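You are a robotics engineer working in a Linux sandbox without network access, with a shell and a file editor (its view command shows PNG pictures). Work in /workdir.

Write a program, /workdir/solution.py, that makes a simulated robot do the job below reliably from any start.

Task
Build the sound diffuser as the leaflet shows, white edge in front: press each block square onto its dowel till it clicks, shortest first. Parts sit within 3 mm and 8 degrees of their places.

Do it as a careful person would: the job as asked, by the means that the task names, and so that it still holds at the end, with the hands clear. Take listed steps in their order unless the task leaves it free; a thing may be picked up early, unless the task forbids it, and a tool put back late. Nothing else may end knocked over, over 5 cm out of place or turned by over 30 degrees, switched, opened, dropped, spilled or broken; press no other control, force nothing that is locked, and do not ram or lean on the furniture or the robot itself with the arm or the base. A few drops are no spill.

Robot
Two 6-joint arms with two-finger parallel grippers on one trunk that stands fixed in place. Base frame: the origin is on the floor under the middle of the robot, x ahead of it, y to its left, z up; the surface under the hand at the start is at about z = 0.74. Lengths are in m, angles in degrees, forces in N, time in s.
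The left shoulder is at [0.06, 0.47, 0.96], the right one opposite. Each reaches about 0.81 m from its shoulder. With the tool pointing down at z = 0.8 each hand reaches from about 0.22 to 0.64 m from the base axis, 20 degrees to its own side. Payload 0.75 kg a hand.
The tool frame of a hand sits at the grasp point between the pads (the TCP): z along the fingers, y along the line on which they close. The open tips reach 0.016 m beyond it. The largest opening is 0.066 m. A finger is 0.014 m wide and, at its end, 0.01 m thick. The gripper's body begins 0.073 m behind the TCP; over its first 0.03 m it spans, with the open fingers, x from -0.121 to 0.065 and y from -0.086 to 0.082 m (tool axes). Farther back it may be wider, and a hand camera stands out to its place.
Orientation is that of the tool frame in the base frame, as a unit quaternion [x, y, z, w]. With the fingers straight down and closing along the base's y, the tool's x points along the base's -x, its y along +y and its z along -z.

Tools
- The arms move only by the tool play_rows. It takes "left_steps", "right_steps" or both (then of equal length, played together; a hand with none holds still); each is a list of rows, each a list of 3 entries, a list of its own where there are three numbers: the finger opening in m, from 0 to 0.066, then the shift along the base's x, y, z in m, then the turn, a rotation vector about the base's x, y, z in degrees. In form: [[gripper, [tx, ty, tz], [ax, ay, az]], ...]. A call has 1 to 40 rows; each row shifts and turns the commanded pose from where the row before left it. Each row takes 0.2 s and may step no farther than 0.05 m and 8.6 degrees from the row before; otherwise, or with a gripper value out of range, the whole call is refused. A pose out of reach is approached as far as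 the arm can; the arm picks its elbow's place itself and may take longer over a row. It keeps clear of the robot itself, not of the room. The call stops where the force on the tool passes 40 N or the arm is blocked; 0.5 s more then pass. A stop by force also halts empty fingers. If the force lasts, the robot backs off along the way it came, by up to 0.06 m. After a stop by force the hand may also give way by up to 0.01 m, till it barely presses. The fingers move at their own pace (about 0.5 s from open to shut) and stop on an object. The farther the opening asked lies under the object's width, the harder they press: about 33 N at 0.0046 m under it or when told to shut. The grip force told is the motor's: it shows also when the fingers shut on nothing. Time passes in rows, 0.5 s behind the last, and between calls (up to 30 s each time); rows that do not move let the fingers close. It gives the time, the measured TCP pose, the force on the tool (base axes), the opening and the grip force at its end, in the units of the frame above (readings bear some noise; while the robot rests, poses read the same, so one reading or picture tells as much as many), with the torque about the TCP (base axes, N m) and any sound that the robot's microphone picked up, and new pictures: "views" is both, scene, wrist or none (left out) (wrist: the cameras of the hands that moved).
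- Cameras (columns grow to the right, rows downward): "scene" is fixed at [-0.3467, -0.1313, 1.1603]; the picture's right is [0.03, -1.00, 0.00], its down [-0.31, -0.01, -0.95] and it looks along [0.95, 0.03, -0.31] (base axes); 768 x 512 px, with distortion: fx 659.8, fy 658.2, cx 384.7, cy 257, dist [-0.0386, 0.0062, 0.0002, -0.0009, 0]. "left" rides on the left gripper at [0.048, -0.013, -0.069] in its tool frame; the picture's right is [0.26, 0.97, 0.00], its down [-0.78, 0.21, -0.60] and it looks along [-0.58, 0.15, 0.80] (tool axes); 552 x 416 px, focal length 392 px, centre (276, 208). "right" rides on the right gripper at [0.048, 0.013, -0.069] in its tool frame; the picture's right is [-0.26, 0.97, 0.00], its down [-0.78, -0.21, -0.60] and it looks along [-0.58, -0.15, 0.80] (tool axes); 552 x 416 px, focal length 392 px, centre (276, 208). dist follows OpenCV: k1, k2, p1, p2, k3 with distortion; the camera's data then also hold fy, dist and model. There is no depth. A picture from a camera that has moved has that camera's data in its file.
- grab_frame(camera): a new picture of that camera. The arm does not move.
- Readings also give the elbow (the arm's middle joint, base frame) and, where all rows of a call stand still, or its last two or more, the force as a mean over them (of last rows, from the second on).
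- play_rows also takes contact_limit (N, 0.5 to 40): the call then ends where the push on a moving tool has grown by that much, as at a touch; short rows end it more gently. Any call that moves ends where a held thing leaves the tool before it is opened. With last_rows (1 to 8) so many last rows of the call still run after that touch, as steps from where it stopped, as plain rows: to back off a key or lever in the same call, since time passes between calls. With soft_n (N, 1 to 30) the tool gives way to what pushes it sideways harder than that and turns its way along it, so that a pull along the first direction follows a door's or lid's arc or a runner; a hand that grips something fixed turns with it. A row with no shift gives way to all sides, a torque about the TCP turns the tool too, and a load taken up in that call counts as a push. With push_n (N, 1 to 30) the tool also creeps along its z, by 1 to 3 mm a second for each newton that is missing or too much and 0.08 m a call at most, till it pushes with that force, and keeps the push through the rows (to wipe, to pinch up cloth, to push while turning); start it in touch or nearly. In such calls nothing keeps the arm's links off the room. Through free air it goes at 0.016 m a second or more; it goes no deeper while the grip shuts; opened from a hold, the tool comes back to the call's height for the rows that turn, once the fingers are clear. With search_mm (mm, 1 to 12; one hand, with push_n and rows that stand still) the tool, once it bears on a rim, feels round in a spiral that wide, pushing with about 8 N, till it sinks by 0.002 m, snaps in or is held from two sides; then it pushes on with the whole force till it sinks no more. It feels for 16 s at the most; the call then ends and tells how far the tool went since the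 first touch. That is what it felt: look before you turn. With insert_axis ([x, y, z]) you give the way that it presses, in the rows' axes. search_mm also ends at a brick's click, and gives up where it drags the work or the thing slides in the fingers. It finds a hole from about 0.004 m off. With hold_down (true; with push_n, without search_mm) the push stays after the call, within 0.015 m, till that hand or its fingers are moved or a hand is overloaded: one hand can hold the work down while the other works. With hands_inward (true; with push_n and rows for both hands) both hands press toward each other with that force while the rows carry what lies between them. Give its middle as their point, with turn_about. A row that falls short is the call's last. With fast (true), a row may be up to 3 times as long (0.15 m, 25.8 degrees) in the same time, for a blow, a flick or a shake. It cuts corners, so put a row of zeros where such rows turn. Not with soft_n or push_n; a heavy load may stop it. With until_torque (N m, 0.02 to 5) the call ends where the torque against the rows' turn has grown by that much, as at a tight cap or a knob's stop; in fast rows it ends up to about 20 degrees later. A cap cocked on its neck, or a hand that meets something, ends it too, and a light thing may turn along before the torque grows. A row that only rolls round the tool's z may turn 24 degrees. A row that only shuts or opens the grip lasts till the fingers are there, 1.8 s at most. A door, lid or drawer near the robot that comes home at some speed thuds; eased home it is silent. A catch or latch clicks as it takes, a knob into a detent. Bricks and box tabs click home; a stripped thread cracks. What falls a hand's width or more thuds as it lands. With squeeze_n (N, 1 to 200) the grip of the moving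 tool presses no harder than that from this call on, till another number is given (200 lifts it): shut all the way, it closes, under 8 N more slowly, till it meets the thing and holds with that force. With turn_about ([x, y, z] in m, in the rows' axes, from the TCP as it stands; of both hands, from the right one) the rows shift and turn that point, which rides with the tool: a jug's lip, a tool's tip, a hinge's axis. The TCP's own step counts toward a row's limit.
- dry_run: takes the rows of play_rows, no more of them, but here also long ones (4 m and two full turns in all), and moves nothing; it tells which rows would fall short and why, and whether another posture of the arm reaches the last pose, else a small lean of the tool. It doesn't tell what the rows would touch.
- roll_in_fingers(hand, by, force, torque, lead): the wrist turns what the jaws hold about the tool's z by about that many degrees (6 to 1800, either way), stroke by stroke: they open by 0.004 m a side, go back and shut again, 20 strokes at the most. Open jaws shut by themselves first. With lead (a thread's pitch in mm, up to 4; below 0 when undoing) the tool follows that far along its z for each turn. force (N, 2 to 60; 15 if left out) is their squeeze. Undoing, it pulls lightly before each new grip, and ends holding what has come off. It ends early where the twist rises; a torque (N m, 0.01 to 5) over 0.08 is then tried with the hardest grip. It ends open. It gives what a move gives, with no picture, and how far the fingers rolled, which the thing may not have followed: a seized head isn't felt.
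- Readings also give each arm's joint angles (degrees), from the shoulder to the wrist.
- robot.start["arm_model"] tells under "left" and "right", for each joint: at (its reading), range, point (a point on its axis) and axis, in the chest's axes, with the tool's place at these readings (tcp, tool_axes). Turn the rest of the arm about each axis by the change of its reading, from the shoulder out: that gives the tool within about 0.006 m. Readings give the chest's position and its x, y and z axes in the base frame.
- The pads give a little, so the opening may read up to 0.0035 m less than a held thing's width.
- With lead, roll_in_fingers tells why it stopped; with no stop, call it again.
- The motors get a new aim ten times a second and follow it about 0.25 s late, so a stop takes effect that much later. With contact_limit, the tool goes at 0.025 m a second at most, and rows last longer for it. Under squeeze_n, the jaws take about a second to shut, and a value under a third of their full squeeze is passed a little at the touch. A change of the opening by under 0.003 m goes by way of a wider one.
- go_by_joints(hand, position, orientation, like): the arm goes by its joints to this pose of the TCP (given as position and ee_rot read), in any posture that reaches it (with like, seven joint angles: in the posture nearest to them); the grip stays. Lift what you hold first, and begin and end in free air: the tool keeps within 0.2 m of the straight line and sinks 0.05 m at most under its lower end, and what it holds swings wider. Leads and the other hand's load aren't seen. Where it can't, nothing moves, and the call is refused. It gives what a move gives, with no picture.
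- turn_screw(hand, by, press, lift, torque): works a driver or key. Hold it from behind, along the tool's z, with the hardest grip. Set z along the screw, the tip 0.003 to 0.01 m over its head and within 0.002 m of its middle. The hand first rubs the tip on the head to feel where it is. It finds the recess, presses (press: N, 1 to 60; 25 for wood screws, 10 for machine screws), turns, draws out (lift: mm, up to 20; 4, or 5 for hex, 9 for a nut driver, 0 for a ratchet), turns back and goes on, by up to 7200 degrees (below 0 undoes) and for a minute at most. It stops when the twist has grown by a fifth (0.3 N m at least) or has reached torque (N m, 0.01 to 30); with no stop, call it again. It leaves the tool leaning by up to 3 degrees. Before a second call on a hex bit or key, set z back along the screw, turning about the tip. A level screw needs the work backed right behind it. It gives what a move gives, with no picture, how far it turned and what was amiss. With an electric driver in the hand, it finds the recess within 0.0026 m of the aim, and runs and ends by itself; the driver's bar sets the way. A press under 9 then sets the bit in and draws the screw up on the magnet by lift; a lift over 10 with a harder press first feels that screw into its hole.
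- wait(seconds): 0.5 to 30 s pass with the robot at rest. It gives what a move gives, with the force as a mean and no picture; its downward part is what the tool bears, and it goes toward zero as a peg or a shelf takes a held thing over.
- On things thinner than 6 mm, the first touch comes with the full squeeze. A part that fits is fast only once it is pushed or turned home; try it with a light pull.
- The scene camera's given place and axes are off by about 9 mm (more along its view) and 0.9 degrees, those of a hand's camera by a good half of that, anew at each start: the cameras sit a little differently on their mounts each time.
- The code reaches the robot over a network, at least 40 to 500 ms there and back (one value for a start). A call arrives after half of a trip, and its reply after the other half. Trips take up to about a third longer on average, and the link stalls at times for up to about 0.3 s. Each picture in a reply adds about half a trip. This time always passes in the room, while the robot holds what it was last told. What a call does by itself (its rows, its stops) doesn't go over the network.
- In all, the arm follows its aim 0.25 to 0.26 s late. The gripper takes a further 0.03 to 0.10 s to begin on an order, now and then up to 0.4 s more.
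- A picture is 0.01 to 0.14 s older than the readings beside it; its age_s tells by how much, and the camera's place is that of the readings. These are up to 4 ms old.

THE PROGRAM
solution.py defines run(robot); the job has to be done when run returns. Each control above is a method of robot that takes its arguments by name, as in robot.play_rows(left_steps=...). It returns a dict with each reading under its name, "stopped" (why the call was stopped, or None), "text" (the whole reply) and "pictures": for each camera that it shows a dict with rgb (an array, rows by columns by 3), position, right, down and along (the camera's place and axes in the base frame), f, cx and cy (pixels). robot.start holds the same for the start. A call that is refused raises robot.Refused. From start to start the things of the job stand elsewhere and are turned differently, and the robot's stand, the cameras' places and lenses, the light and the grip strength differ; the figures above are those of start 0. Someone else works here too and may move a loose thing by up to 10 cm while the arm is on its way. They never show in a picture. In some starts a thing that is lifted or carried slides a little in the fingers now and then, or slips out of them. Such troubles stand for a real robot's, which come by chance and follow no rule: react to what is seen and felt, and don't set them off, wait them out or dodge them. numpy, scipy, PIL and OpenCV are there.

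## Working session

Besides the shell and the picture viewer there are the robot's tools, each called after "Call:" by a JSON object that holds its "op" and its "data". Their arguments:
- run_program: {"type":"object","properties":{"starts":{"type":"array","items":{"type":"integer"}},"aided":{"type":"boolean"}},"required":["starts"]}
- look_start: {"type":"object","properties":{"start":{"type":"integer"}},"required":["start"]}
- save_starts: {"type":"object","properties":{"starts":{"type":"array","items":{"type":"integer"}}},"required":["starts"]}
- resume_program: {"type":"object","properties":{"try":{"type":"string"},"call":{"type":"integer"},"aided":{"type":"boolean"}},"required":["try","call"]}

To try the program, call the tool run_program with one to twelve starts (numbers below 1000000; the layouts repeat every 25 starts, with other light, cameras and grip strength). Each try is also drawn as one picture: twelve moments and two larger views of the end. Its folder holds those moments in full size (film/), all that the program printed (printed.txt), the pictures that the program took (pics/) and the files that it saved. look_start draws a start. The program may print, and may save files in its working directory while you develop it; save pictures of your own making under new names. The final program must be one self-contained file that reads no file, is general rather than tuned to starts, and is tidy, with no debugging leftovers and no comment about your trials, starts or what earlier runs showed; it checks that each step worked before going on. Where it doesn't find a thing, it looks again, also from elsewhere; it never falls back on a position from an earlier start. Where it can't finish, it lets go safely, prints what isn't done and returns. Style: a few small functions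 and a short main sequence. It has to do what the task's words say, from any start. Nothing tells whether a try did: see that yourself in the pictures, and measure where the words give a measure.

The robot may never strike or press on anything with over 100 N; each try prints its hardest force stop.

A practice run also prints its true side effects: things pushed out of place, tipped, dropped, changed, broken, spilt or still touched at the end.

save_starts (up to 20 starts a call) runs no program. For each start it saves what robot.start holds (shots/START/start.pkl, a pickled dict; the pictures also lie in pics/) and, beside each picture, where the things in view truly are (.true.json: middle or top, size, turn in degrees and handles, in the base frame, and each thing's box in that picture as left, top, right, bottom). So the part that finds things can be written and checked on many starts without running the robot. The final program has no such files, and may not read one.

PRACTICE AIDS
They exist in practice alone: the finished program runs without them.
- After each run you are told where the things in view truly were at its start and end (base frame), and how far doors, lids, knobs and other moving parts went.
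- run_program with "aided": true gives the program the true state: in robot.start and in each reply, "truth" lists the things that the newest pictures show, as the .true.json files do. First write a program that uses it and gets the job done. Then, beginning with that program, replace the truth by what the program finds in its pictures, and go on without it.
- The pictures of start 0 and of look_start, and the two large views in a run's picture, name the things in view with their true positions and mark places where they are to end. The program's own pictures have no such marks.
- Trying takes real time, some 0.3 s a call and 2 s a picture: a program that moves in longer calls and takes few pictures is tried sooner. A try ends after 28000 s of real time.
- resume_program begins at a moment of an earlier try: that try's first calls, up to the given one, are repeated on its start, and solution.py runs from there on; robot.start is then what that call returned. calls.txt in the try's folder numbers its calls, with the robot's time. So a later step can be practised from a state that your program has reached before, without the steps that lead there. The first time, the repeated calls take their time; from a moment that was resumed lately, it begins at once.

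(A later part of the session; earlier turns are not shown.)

View /workdir/v/all0.jpg

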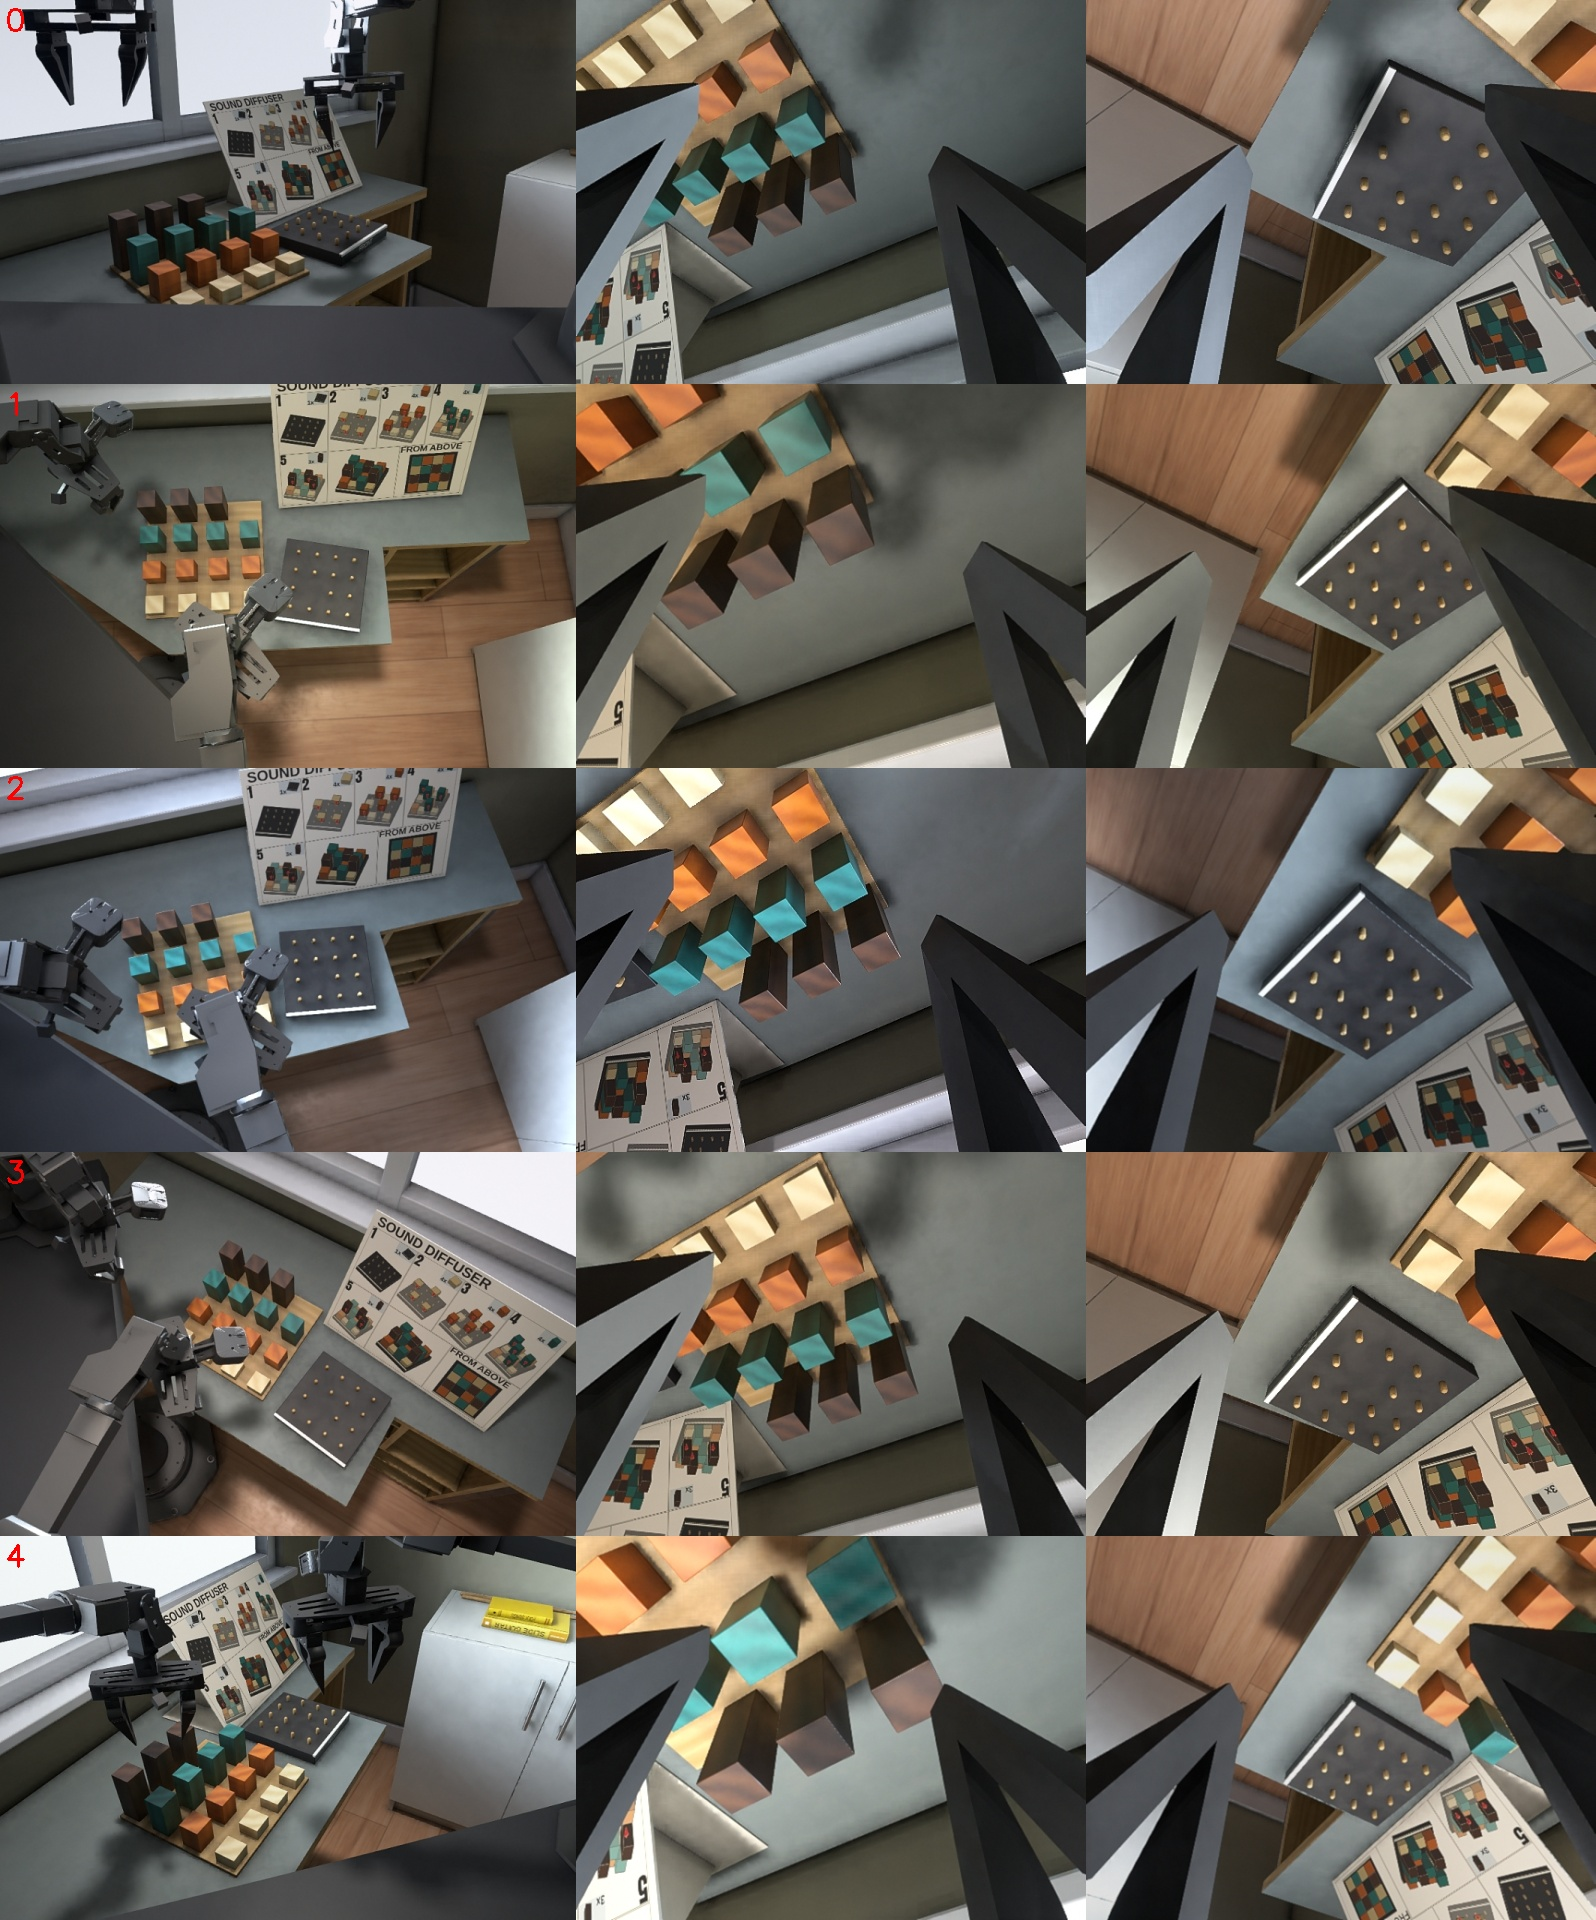

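View /workdir/v/all1.jpg

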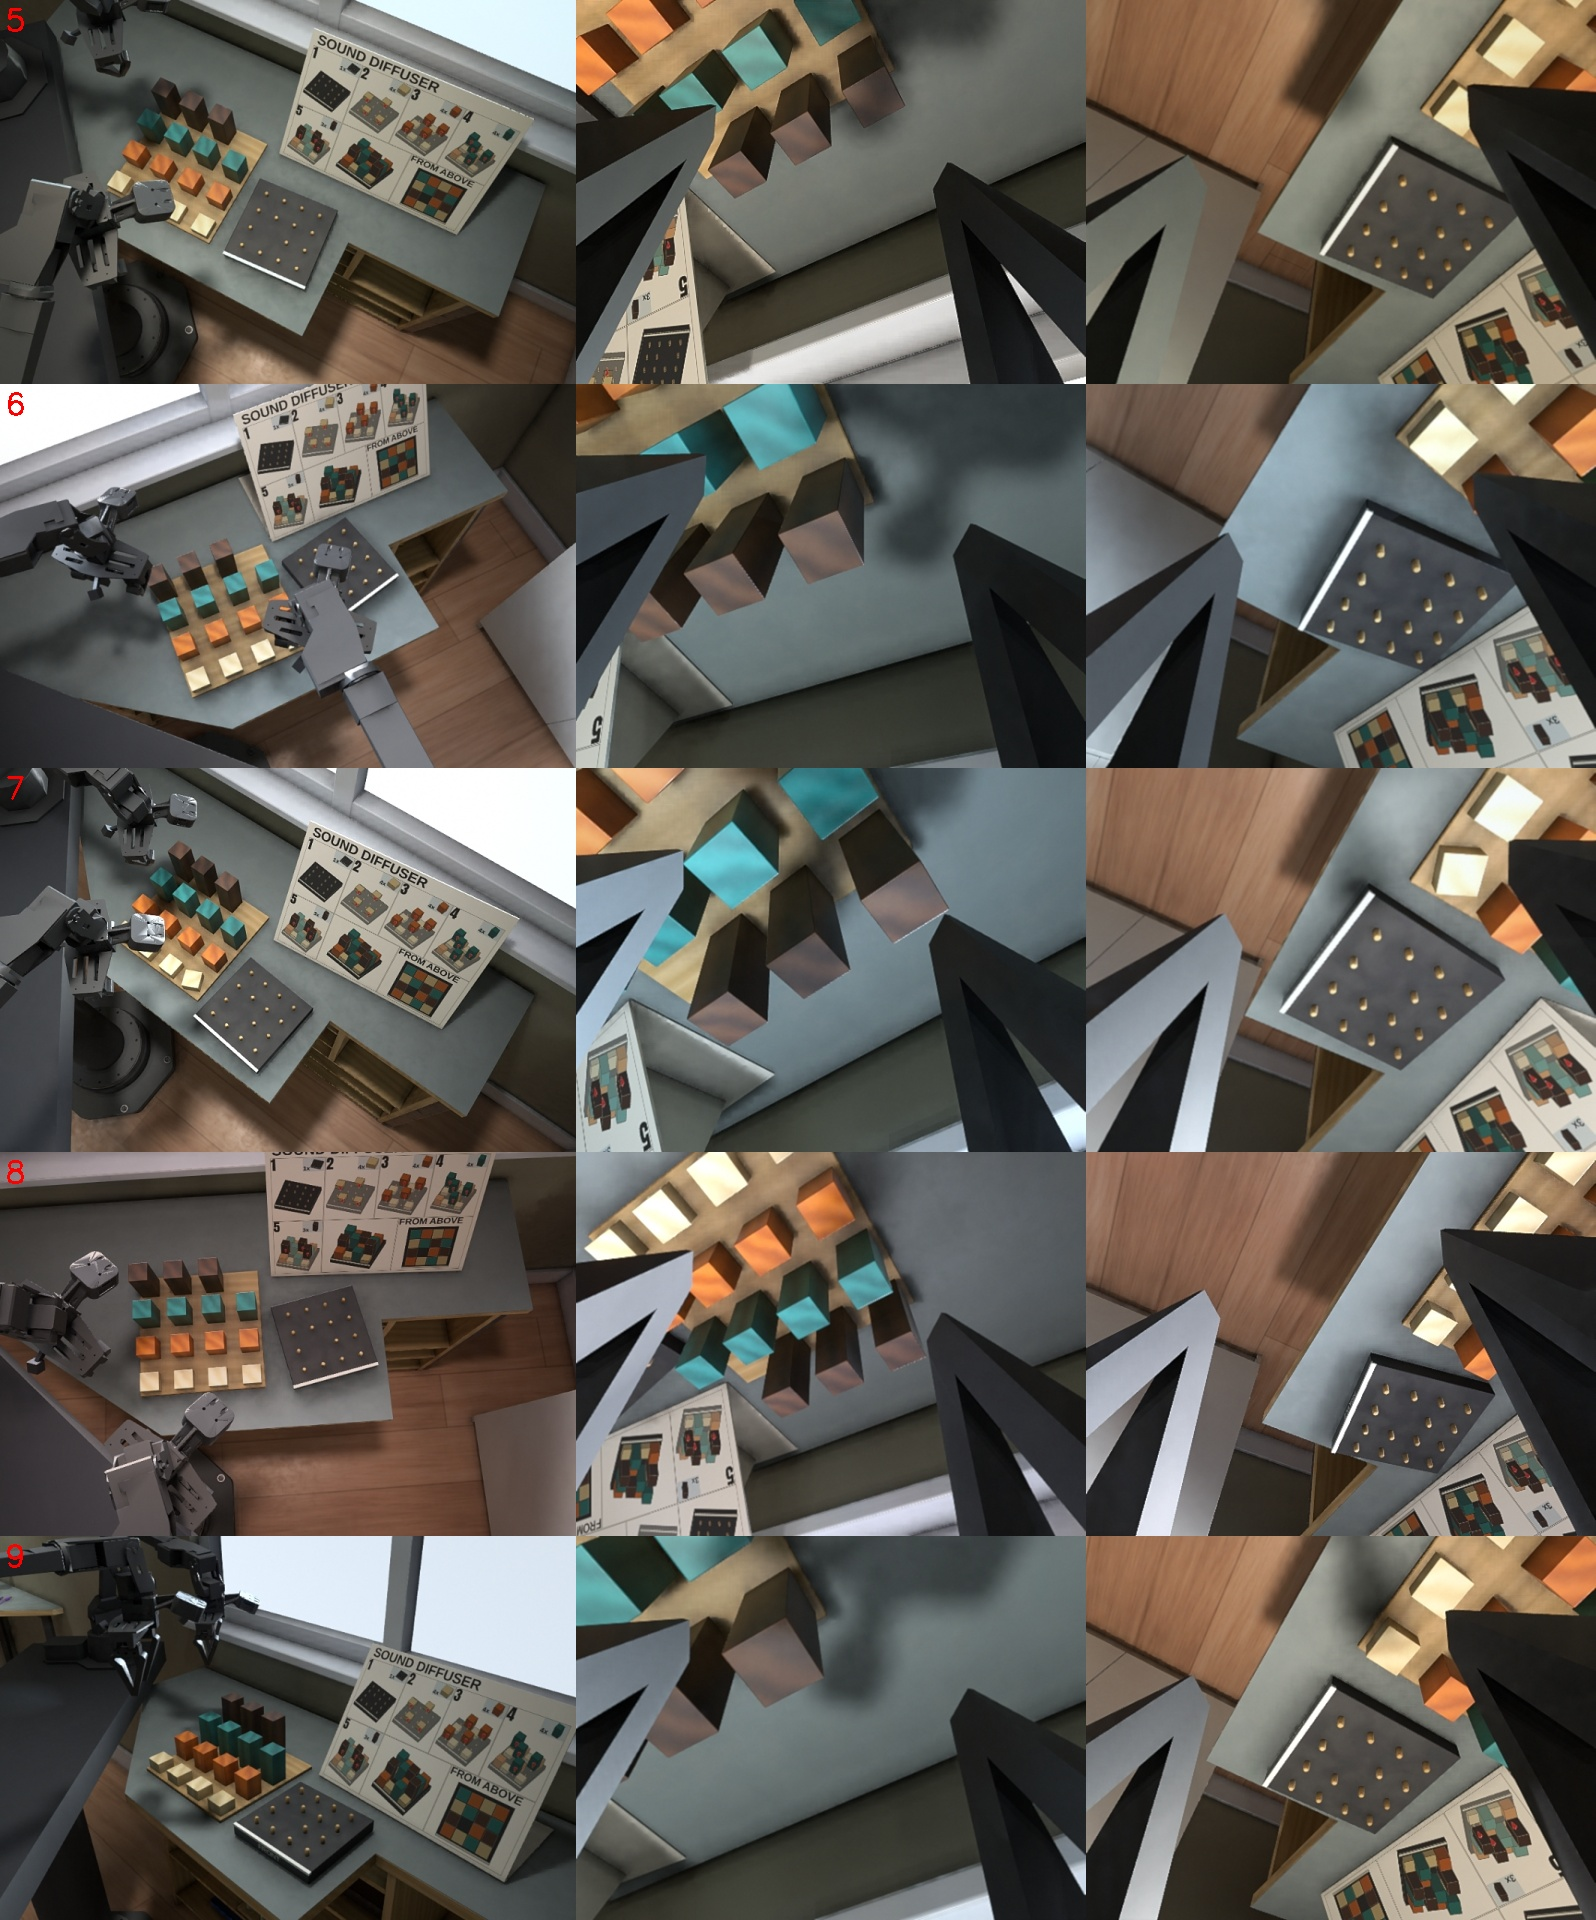

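```bash
cd /workdir; python3 -c "
import pickle,cv2,numpy as np
d=pickle.load(open('shots/3/start.pkl','rb'))
a=d['pictures']['scene']['rgb'][60:460,360:768]
d=pickle.load(open('shots/5/start.pkl','rb'))
b=d['pictures']['scene']['rgb'][20:420,310:718]
cv2.imwrite('v/a.png',cv2.resize(np.hstack([a,b]),None,fx=2.2,fy=2.2,interpolation=cv2.INTER_CUBIC)[:,:,::-1])
"
python3 - <<'E'
import json
for s in [7,14,21,23,24,31]:
    th={}
    for c in ['scene','left','right']:
        for t in json.load(open(f'/workdir/shots/{s}/pics/000_{c}.true.json'))['things']:
            th[(t['name'],tuple(t['centre']))]=t
    print(s)
    for t in th.values():
        if t['yaw'] not in (-45,-47) or 'short' in t['name'] or t['name']=='block': print('  ',t)
E
```

```text
7
   {'name': 'diffuser base', 'centre': [0.554, -0.149, 0.761], 'size': [0.18, 0.18, 0.042], 'yaw': -49.0, 'tilt': 0, 'foot_top_z': [0.74, 0.782], 'box': [209, 125, 455, 328]}
   {'name': 'short block', 'centre': [0.337, 0.033, 0.761], 'size': [0.038, 0.038, 0.025], 'yaw': -45.0, 'tilt': 0, 'foot_top_z': [0.749, 0.774]}
   {'name': 'short block', 'centre': [0.386, -0.016, 0.761], 'size': [0.038, 0.038, 0.025], 'yaw': -45.0, 'tilt': 0, 'foot_top_z': [0.749, 0.774], 'box': [413, 4, 495, 81]}
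   {'name': 'short block', 'centre': [0.431, -0.057, 0.761], 'size': [0.038, 0.038, 0.025], 'yaw': 71.0, 'tilt': 0, 'foot_top_z': [0.749, 0.774], 'box': [374, 83, 436, 139]}
14
   {'name': 'diffuser base', 'centre': [0.54, -0.032, 0.761], 'size': [0.18, 0.18, 0.042], 'yaw': -35.0, 'tilt': 0, 'foot_top_z': [0.74, 0.782], 'box': [237, 147, 432, 310]}
   {'name': 'short block', 'centre': [0.253, 0.187, 0.761], 'size': [0.038, 0.038, 0.025], 'yaw': -45.0, 'tilt': 0, 'foot_top_z': [0.749, 0.774]}
   {'name': 'short block', 'centre': [0.302, 0.139, 0.761], 'size': [0.038, 0.038, 0.025], 'yaw': -45.0, 'tilt': 0, 'foot_top_z': [0.749, 0.774], 'box': [474, 0, 500, 9]}
   {'name': 'short block', 'centre': [0.351, 0.09, 0.761], 'size': [0.038, 0.038, 0.025], 'yaw': -45.0, 'tilt': 0, 'foot_top_z': [0.749, 0.774], 'box': [394, 17, 464, 84]}
   {'name': 'short block', 'centre': [0.412, 0.04, 0.761], 'size': [0.038, 0.038, 0.025], 'yaw': 134.0, 'tilt': 0, 'foot_top_z': [0.749, 0.774], 'box': [351, 99, 395, 158]}
21
   {'name': 'diffuser base', 'centre': [0.593, -0.046, 0.761], 'size': [0.18, 0.18, 0.042], 'yaw': -50.0, 'tilt': 0, 'foot_top_z': [0.74, 0.782], 'box': [256, 158, 449, 315]}
   {'name': 'short block', 'centre': [0.324, 0.187, 0.761], 'size': [0.038, 0.038, 0.025], 'yaw': -45.0, 'tilt': 0, 'foot_top_z': [0.749, 0.774]}
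   {'name': 'short block', 'centre': [0.373, 0.139, 0.761], 'size': [0.038, 0.038, 0.025], 'yaw': -45.0, 'tilt': 0, 'foot_top_z': [0.749, 0.774], 'box': [511, 0, 552, 71]}
   {'name': 'short block', 'centre': [0.402, 0.081, 0.761], 'size': [0.038, 0.038, 0.025], 'yaw': 43.0, 'tilt': 0, 'foot_top_z': [0.749, 0.774], 'box': [440, 50, 512, 117]}
   {'name': 'short block', 'centre': [0.47, 0.041, 0.761], 'size': [0.038, 0.038, 0.025], 'yaw': -45.0, 'tilt': 0, 'foot_top_z': [0.749, 0.774]}
23
   {'name': 'diffuser base', 'centre': [0.6, -0.058, 0.761], 'size': [0.18, 0.18, 0.042], 'yaw': -54.0, 'tilt': 0, 'foot_top_z': [0.74, 0.782], 'box': [237, 147, 474, 343]}
   {'name': 'short block', 'centre': [0.28, 0.152, 0.761], 'size': [0.038, 0.038, 0.025], 'yaw': -45.0, 'tilt': 0, 'foot_top_z': [0.749, 0.774]}
   {'name': 'short block', 'centre': [0.328, 0.103, 0.761], 'size': [0.038, 0.038, 0.025], 'yaw': -45.0, 'tilt': 0, 'foot_top_z': [0.749, 0.774]}
   {'name': 'short block', 'centre': [0.377, 0.055, 0.761], 'size': [0.038, 0.038, 0.025], 'yaw': -45.0, 'tilt': 0, 'foot_top_z': [0.749, 0.774], 'box': [430, 0, 520, 43]}
   {'name': 'short block', 'centre': [0.421, -0.009, 0.761], 'size': [0.038, 0.038, 0.025], 'yaw': 102.0, 'tilt': 0, 'foot_top_z': [0.749, 0.774], 'box': [350, 46, 422, 125]}
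24
   {'name': 'diffuser base', 'centre': [0.568, -0.082, 0.761], 'size': [0.18, 0.18, 0.042], 'yaw': -39.0, 'tilt': 0, 'foot_top_z': [0.74, 0.782], 'box': [164, 135, 432, 343]}
   {'name': 'short block', 'centre': [0.288, 0.152, 0.761], 'size': [0.038, 0.038, 0.025], 'yaw': -45.0, 'tilt': 0, 'foot_top_z': [0.749, 0.774]}
   {'name': 'short block', 'centre': [0.386, 0.054, 0.761], 'size': [0.038, 0.038, 0.025], 'yaw': -45.0, 'tilt': 0, 'foot_top_z': [0.749, 0.774], 'box': [431, 0, 536, 94]}
   {'name': 'short block', 'centre': [0.435, 0.006, 0.761], 'size': [0.038, 0.038, 0.025], 'yaw': -45.0, 'tilt': 0, 'foot_top_z': [0.749, 0.774], 'box': [354, 82, 424, 166]}
31
   {'name': 'diffuser base', 'centre': [0.611, -0.168, 0.761], 'size': [0.18, 0.18, 0.042], 'yaw': -34.0, 'tilt': 0, 'foot_top_z': [0.74, 0.782], 'box': [199, 142, 459, 339]}
   {'name': 'short block', 'centre': [0.338, -0.027, 0.761], 'size': [0.038, 0.038, 0.025], 'yaw': -47.0, 'tilt': 0, 'foot_top_z': [0.749, 0.774]}
   {'name': 'short block', 'centre': [0.385, -0.077, 0.761], 'size': [0.038, 0.038, 0.025], 'yaw': -47.0, 'tilt': 0, 'foot_top_z': [0.749, 0.774], 'box': [410, 0, 471, 31]}
   {'name': 'short block', 'centre': [0.432, -0.127, 0.761], 'size': [0.038, 0.038, 0.025], 'yaw': -47.0, 'tilt': 0, 'foot_top_z': [0.749, 0.774], 'box': [315, 24, 399, 115]}
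```

View /workdir/v/a.png

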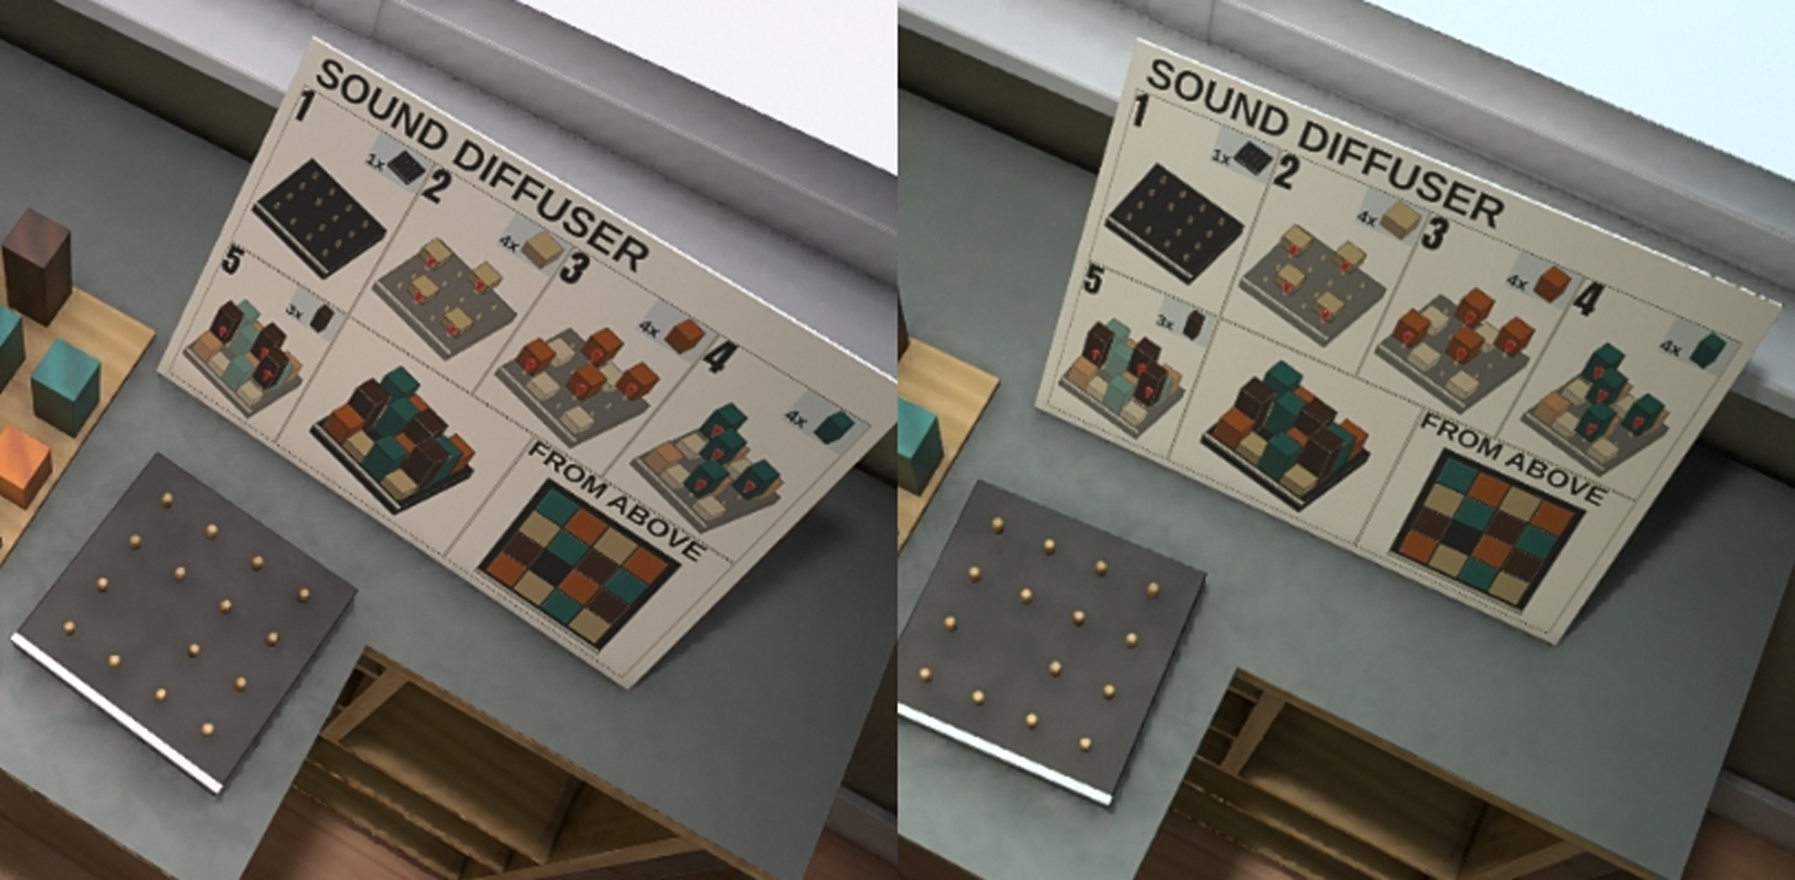

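```bash
cd /workdir; python3 -c "
import pickle,cv2,numpy as np,json
out=[]
for s in range(40):
    d=pickle.load(open(f'shots/{s}/start.pkl','rb'))
    p=d['pictures']['scene']
    th=[t for c in ['scene','left','right'] for t in json.load(open(f'shots/{s}/pics/000_{c}.true.json'))['things']]
    bl={tuple(t['centre']):t for t in th if t['name'].startswith(('low','tall'))}
    c=np.mean([k for k in bl],0); yaw=np.radians(list(bl.values())[0]['yaw'])
    ex=np.array([np.cos(yaw),np.sin(yaw),0]);ey=np.array([-np.sin(yaw),np.cos(yaw),0])
    R=np.array([p['right'],p['down'],p['along']])
    # plane of the leaflet
    o=np.array([c[0],c[1],0.74])+ex*0.16+ey*0.14
    up=ey*np.cos(np.radians(52))+np.array([0,0,1])*np.sin(np.radians(52))
    u,v=np.meshgrid(np.arange(-0.05,0.45,0.0016),np.arange(0.33,-0.06,-0.0016))
    X=o+u[...,None]*ex+v[...,None]*up
    q=(X-p['position'])@R.T
    mx=(q[...,0]/q[...,2]*p['f']+p['cx']).astype('f4');my=(q[...,1]/q[...,2]*p['f']+p['cy']).astype('f4')
    im=cv2.remap(p['rgb'],mx,my,cv2.INTER_LINEAR); cv2.putText(im,str(s),(5,20),0,.7,(255,0,0),2)
    out.append(im)
cv2.imwrite('v/a.jpg',np.vstack([np.hstack(out[i*6:i*6+6]) for i in range(6)])[:,:,::-1])
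"

```

```text
(no output)
```

View /workdir/v/a.jpg

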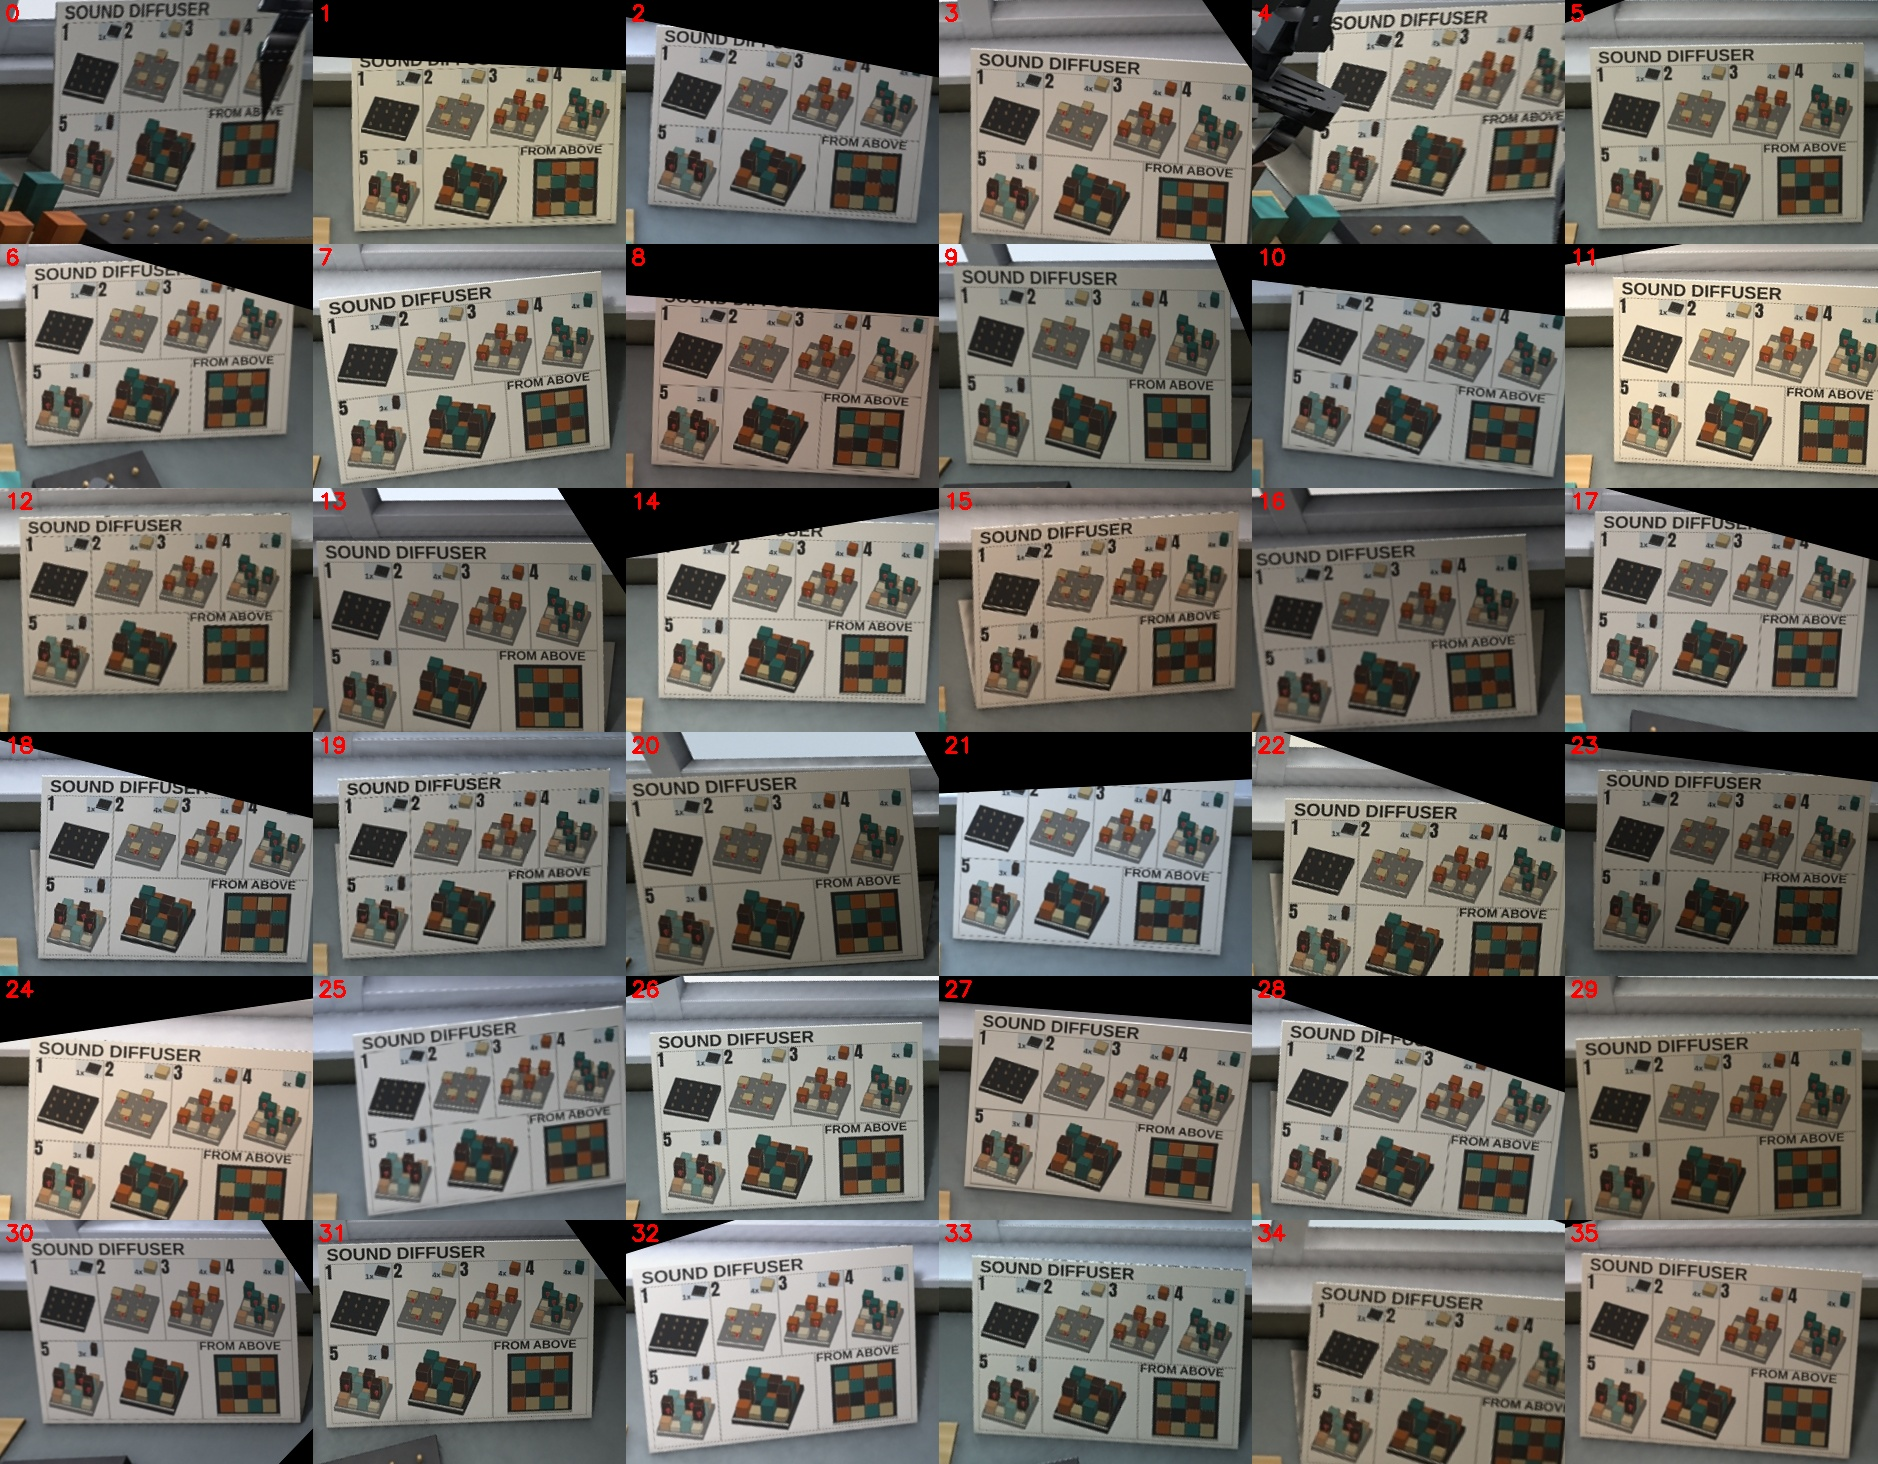

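```bash
cd /workdir; mkdir -p dev; cat > dev/reach.py <<'E'
import pickle,json,numpy as np
def things(s):
    th={}
    for c in ['scene','left','right']:
        for t in json.load(open(f'/workdir/shots/{s}/pics/000_{c}.true.json'))['things']:
            th[tuple(t['centre'])]=t
    return list(th.values())
d=pickle.load(open('/workdir/shots/0/start.pkl','rb'))
m=d['arm_model']['right'];P=np.array(m['point'])
print('upper',np.linalg.norm(P[3]-P[1]),'fore',np.linalg.norm(P[5]-P[3]),'hand',np.linalg.norm(np.array(m['tcp'])-P[5]))
PLAN=['tosO'.lower(),'stlt','l.ol','osts']
H=dict(s=.025,o=.05,t=.075,l=.1)
def need(p,yaw,sh,R=0.595):
    d=np.array([np.cos(yaw),np.sin(yaw),0])
    for t in range(0,90):
        w=p-0.2*(np.sin(np.radians(t))*d+np.cos(np.radians(t))*np.array([0,0,-1]))
        if np.linalg.norm(w-sh)<R: return t
    return 99
SR=np.array([.06,-.47,.96]);SL=np.array([.06,.47,.96])
for s in range(25):
    T=things(s); b=[t for t in T if 'base' in t['name']][0]
    y=np.radians(b['yaw']);ex=np.array([np.cos(y),np.sin(y),0]);ey=np.array([-np.sin(y),np.cos(y),0])
    out=[]
    for r in range(4):
        row=[]
        for c in range(4):
            k=PLAN[r][c]
            if k=='.': row.append(' .');continue
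            p=np.array([*b['centre'][:2],0.764+H[k]-0.01])+ex*(c-1.5)*.04+ey*(1.5-r)*.04
            row.append('%2d'%need(p,y+np.pi/2,SR))
        out.append(' '.join(row))
    bl=[t for t in T if 'base' not in t['name']]
    bl.sort(key=lambda t:(t['size'][2],-t['centre'][0]))
    print(s,'|'.join(out),' R',' '.join('%2d'%need(np.array([*t['centre'][:2],t['foot_top_z'][1]-.01]),np.radians(45),SR) for t in bl),' L',' '.join('%2d'%need(np.array([*t['centre'][:2],t['foot_top_z'][1]-.01]),np.radians(-45),SL) for t in bl))
E
python3 dev/reach.py
```

```text
upper 0.30588604087143306 fore 0.29999964999979584 hand 0.19974218382705242
0 11 15 21 29| 0  5 12 17| 0  .  0  7| 0  0  0  0  R  0  0  0  0  0  0  1  7 18 18 22 28 41 45 53  L 34 12  0  0 30  9  0  0 29  9  0  0 11  0  0
1 19 18 17 18| 7  7  8  7| 0  .  0  0| 0  0  0  0  R  0  0  0  2  9 11 16 23 30 32 38 47 61 77 99  L 15  0  0  0 13  0  0  0 13  0  0  0  0  0  0
2 25 24 25 27|12 13 15 15| 3  .  2  5| 0  0  0  0  R  0  0  0  0  5  7 12 19 26 28 34 42 54 63 99  L 16  0  0  0 14  0  0  0 13  0  0  0  0  0  0
3 26 27 28 31|14 15 18 19| 4  .  5  9| 0  0  0  0  R  0  0  1  8 14 16 21 29 35 38 44 56 99 99 99  L 15  0  0  0 14  0  0  0 15  0  0  0  0  0  0
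4 29 31 34 38|17 19 23 25| 7  . 10 15| 0  0  0  1  R  0  0  0  1  8 10 14 21 29 31 36 45 59 70 99  L 18  0  0  0 15  0  0  0 15  0  0  0  0  0  0
5 40 40 42 45|26 27 29 31|16  . 16 20| 3  3  5  7  R  6 11 20 32 27 33 43 66 53 63 99 99 99 99 99  L  0  0  0  0  0  0  0  0  0  0  0  0  0  0  0
6 22 27 34 43| 9 15 23 30| 0  .  9 19| 0  0  0  5  R  0  0  0  0  0  0  0  5 15 16 20 25 38 42 50  L 35 13  0  0 30  9  0  0 29  9  0  0 11  0  0
7 16 16 17 20| 3  5  8  9| 0  .  0  0| 0  0  0  0  R 22  0  0  0  8 10 14 21 29 31 36 45 59 70 99  L  0 15  0  0 15  0  0  0 15  0  0  0  0  0  0
8 46 54 99 99|31 37 45 55|20  . 30 40| 7 12 19 25  R  5  6 10 17 25 27 32 40 50 53 61 99 99 99 99  L 15  0  0  0 14  0  0  0 16  0  0  0  1  0  0
9 14 16 20 26| 1  6 11 15| 0  .  0  4| 0  0  0  0  R  0  0  0  0  0  0  0  1 14 14 17 22 36 39 45  L 38 16  0  0 33 11  0  0 30 10  0  0 11  0  0
10  2  4  6 11| 0  0  0  0| 0  .  0  0| 0  0  0  0  R  0  0  0  0  0  0  0  1 14 14 17 22 36 39 45  L 38 16  0  0 33 11  0  0 30 10  0  0 11  0  0
11 19 21 24 29| 7 10 14 17| 0  .  1  7| 0  0  0  0  R  0  0  0  0  0  0  0  1 14 14 17 22 36 39 45  L 38 16  0  0 33 11  0  0 30 10  0  0 11  0  0
12 28 27 28 30|15 16 17 18| 6  .  4  7| 0  0  0  0  R  4  7 13 23 24 28 35 47 48 55 71 99 99 99 99  L  1  0  0  0  0  0  0  0  2  0  0  0  0  0  0
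13 34 33 33 35|21 21 22 23|11  .  9 12| 0  0  0  0  R  4  7 13 23 24 28 35 47 48 55 71 99 99 99 99  L  1  0  0  0  0  0  0  0  2  0  0  0  0  0  0
14 33 34 38 43|19 22 26 29|10  . 13 18| 0  0  2  5  R  8 11 20 32 27 33 43 66 53 63 99 99 99 99 99  L  0  0  0  0  0  0  0  0  0  0  0  0  0  0  0
15 24 24 25 28|11 13 15 17| 2  .  2  6| 0  0  0  0  R  0  0  0  1  8 10 14 21 29 31 36 45 59 70 99  L 18  0  0  0 15  0  0  0 15  0  0  0  0  0  0
16 44 49 59 77|30 34 40 46|19  . 26 33| 6  9 14 19  R  7 12 19 30 28 33 42 59 54 63 99 99 99 99 99  L  0  0  0  0  0  0  0  0  1  0  0  0  0  0  0
17 28 28 30 32|15 16 19 20| 5  .  6 10| 0  0  0  0  R  0  0  0  0  0  0  0  1 14 14 17 22 36 39 45  L 38 16  0  0 33 11  0  0 30 10  0  0 11  0  0
18  6  9 14 20| 0  0  5  9| 0  .  0  0| 0  0  0  0  R  0  0  0  0  0  0  0  1 14 14 17 22 36 39 45  L 38 16  0  0 33 11  0  0 30 10  0  0 11  0  0
19 15 17 20 24| 3  6 10 13| 0  .  0  3| 0  0  0  0  R  0  0  0  0  0  0  0  1 14 14 17 22 36 39 45  L 38 16  0  0 33 11  0  0 30 10  0  0 11  0  0
20  4  7 12 19| 0  0  3  8| 0  .  0  0| 0  0  0  0  R  0  0  0  0  0  0  0  6 17 18 21 26 40 44 51  L 35 13  0  0 30 10  0  0 29  8  0  0 10  0  0
21 48 47 49 50|33 33 34 35|22  . 20 23| 9  8  9  9  R 18 16 29 40 41 46 57 99 99 99 99 99 99 99 99  L  0  0  0  0  1  0  0  0  5  0  0  0  0  0  0
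22 27 28 30 33|15 17 19 21| 5  .  6 11| 0  0  0  0  R  7  8 11 18 28 29 33 41 54 57 65 99 99 99 99  L 15  0  0  0 14  0  0  0 15  0  0  0  0  0  0
23 49 47 47 47|34 33 33 33|22  . 19 21| 9  8  9  8  R  0  6 12 22 23 26 34 46 47 52 66 99 99 99 99  L  2  0  0  0  0  0  0  0  0  0  0  0  0  0  0
24 29 31 34 39|16 19 23 26| 6  . 10 15| 0  0  0  2  R 46  4  7 23 24 28 35 47 48 55 71 99 99 99 99  L  0  1  0  0  0  0  0  0  2  0  0  0  0  0  0
```

Call:
{"op": "look_start", "data": {"start": 8}}

```text
t: 0.0
left_position: [0.3186, 0.1548, 1.0471]
left_ee_rot: [0.001, 1.0, 0.009, -0.007]
left_ft_force: [-0.1, -0.5, 0.9]
left_torque: [-0.01, 0.03, -0.03]
left_gripper_width: 0.066
left_finger_force: 0.0
left_joint angles: [50.6, 10.2, 0.0, 79.4, 0.0, 91.6, 50.4]
left_elbow: [0.1306, 0.3837, 1.2429]
right_position: [0.2753, -0.0863, 1.0575]
right_ee_rot: [-0.004, 1.0, -0.009, -0.005]
right_ft_force: [0.3, 0.3, -0.2]
right_torque: [0.0, -0.02, 0.01]
right_gripper_width: 0.066
right_finger_force: 0.0
right_joint angles: [60.7, 17.1, 0.0, 67.5, 0.0, 96.6, 60.3]
right_elbow: [0.1308, -0.3413, 1.2321]
chest position: [-0.0, -0.0002, 0.9599]
chest axes: [[1.0, 0.0, 0.0], [0.0, 1.0, 0.0], [0.0, 0.0, 1.0]]
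pictures: runs/003_start8/pics/000_scene.png, runs/003_start8/pics/000_right.png, runs/003_start8/pics/000_left.png
```

View /workdir/runs/003_start8/pics/000_scene.png

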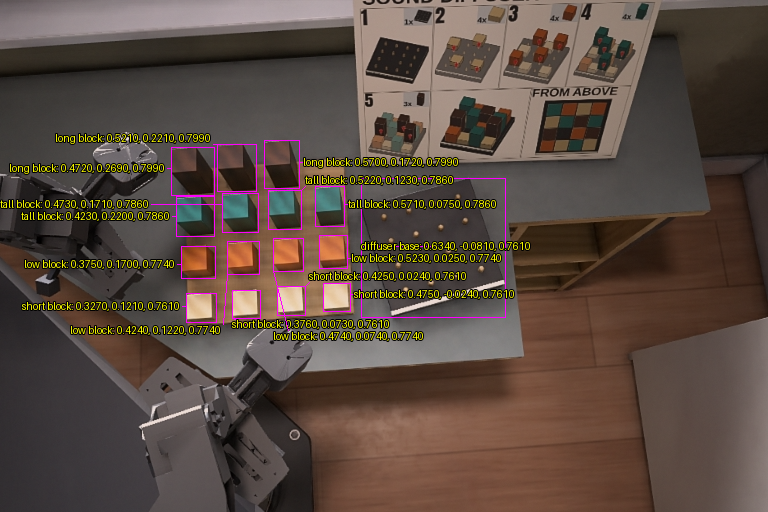

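```bash
cd /workdir; cat > dev/lib0.py <<'E'
import numpy as np, pickle, time
from scipy.spatial.transform import Rotation as Rot
np.set_printoptions(precision=4,suppress=True,linewidth=200)
def ori(yaw,tilt=0,roll=0):
    return (Rot.from_euler('ZYX',[yaw,-tilt,roll],degrees=True).as_matrix())@np.diag([-1.,1,-1])
def ang(R):
    e=Rot.from_matrix(R@np.diag([-1.,1,-1])).as_euler('ZYX',degrees=True);return np.array([e[0],-e[1],e[2]]).round(1)
class Bot:
    def __init__(s,robot):
        s.r=robot; s.last=robot.start; s.log=[robot.start]
        s.cmd={h:s.pose(h) for h in('left','right')}
        s.grip={h:0.066 for h in('left','right')}
    def pose(s,h):
        return np.array(s.last[h+'_position']),Rot.from_quat(s.last[h+'_ee_rot']).as_matrix()
    def keep(s,rep):
        s.log.append(rep)
        if 'right_position' in rep or 'left_position' in rep: s.last={**s.last,**rep}
        return rep
    def show(s,h,tag=''):
        p,R=s.pose(h);c=s.cmd[h]
        print(tag,h[0],'t',s.last['t'],'p',p,ang(R),'err mm',((p-c[0])*1000).round(1),Rot.from_matrix(R@c[1].T).as_rotvec(degrees=True).round(1),'F',s.last[h+'_ft_force'],'w',s.last[h+'_gripper_width'],s.last[h+'_finger_force'],s.last['stopped'])
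    def go(s,h,p=None,R=None,grip=None,step=0.03,n=None,still=0,**kw):
        p0,R0=s.cmd[h]
        p=p0 if p is None else np.array(p,float); R=R0 if R is None else R
        if grip is not None: s.grip[h]=grip
        rv=Rot.from_matrix(R@R0.T).as_rotvec(degrees=True)
        n=n or int(max(1,np.ceil(np.linalg.norm(p-p0)/step),np.ceil(np.linalg.norm(rv)/7)))
        rows=[[s.grip[h],list((p-p0)/n),list(rv/n)]]*n+[[s.grip[h],[0,0,0],[0,0,0]]]*still
        rep=s.keep(s.r.play_rows(**{h+'_steps':rows},**kw))
        s.cmd[h]=(p,R)
        return rep
    def save(s,name='log.pkl'):
        pickle.dump(s.log,open(name,'wb'))
E
cat > solution.py <<'E'
import sys,os
sys.path.insert(0,'/workdir/dev')
from lib0 import *
def run(robot):
    print(os.getcwd(), os.cpu_count(), [a for a in dir(robot) if not a.startswith('_')])
    b=Bot(robot)
    base=[t for t in robot.start['truth'] if 'base' in t['name']][0] if isinstance(robot.start['truth'],list) else None
    print(type(robot.start['truth']), base)
    c=np.array([0.555,-0.228,0.764]); yaw=43
    ey=np.array([np.cos(np.radians(yaw)),np.sin(np.radians(yaw)),0]); ex=np.array([ey[1],-ey[0],0])
    b.go('left',[0.40,-0.0,0.95],ori(-45,0)); b.show('left')
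    rep=b.go('right',c-ey*0.10+[0,0,0.16],ori(yaw,0),views='both'); b.show('right'); print(rep['text']); print(rep.keys())
    for i in range(3):
        b.go('right'); b.show('right','zero')
    for d in [ex,-ex,ey,-ey,np.array([0,0,1.]),np.array([0,0,-1.])]:
        for i in range(5):
            b.go('right',b.cmd['right'][0]+d*0.002); b.show('right','step')
    for off,z,t in [(-0.1,0.10,0),(-0.06,0.06,0),(-0.06,0.06,15),(-0.06,0.06,30),(0.0,0.06,30),(0.06,0.05,30),(0.06,0.05,45),(-0.06,0.1,-15)]:
        b.go('right',c+ey*off+[0,0,z],ori(yaw,t),views='both',still=2); b.show('right',str((off,z,t)))
    b.save()
E
```

```text
(no output)
```

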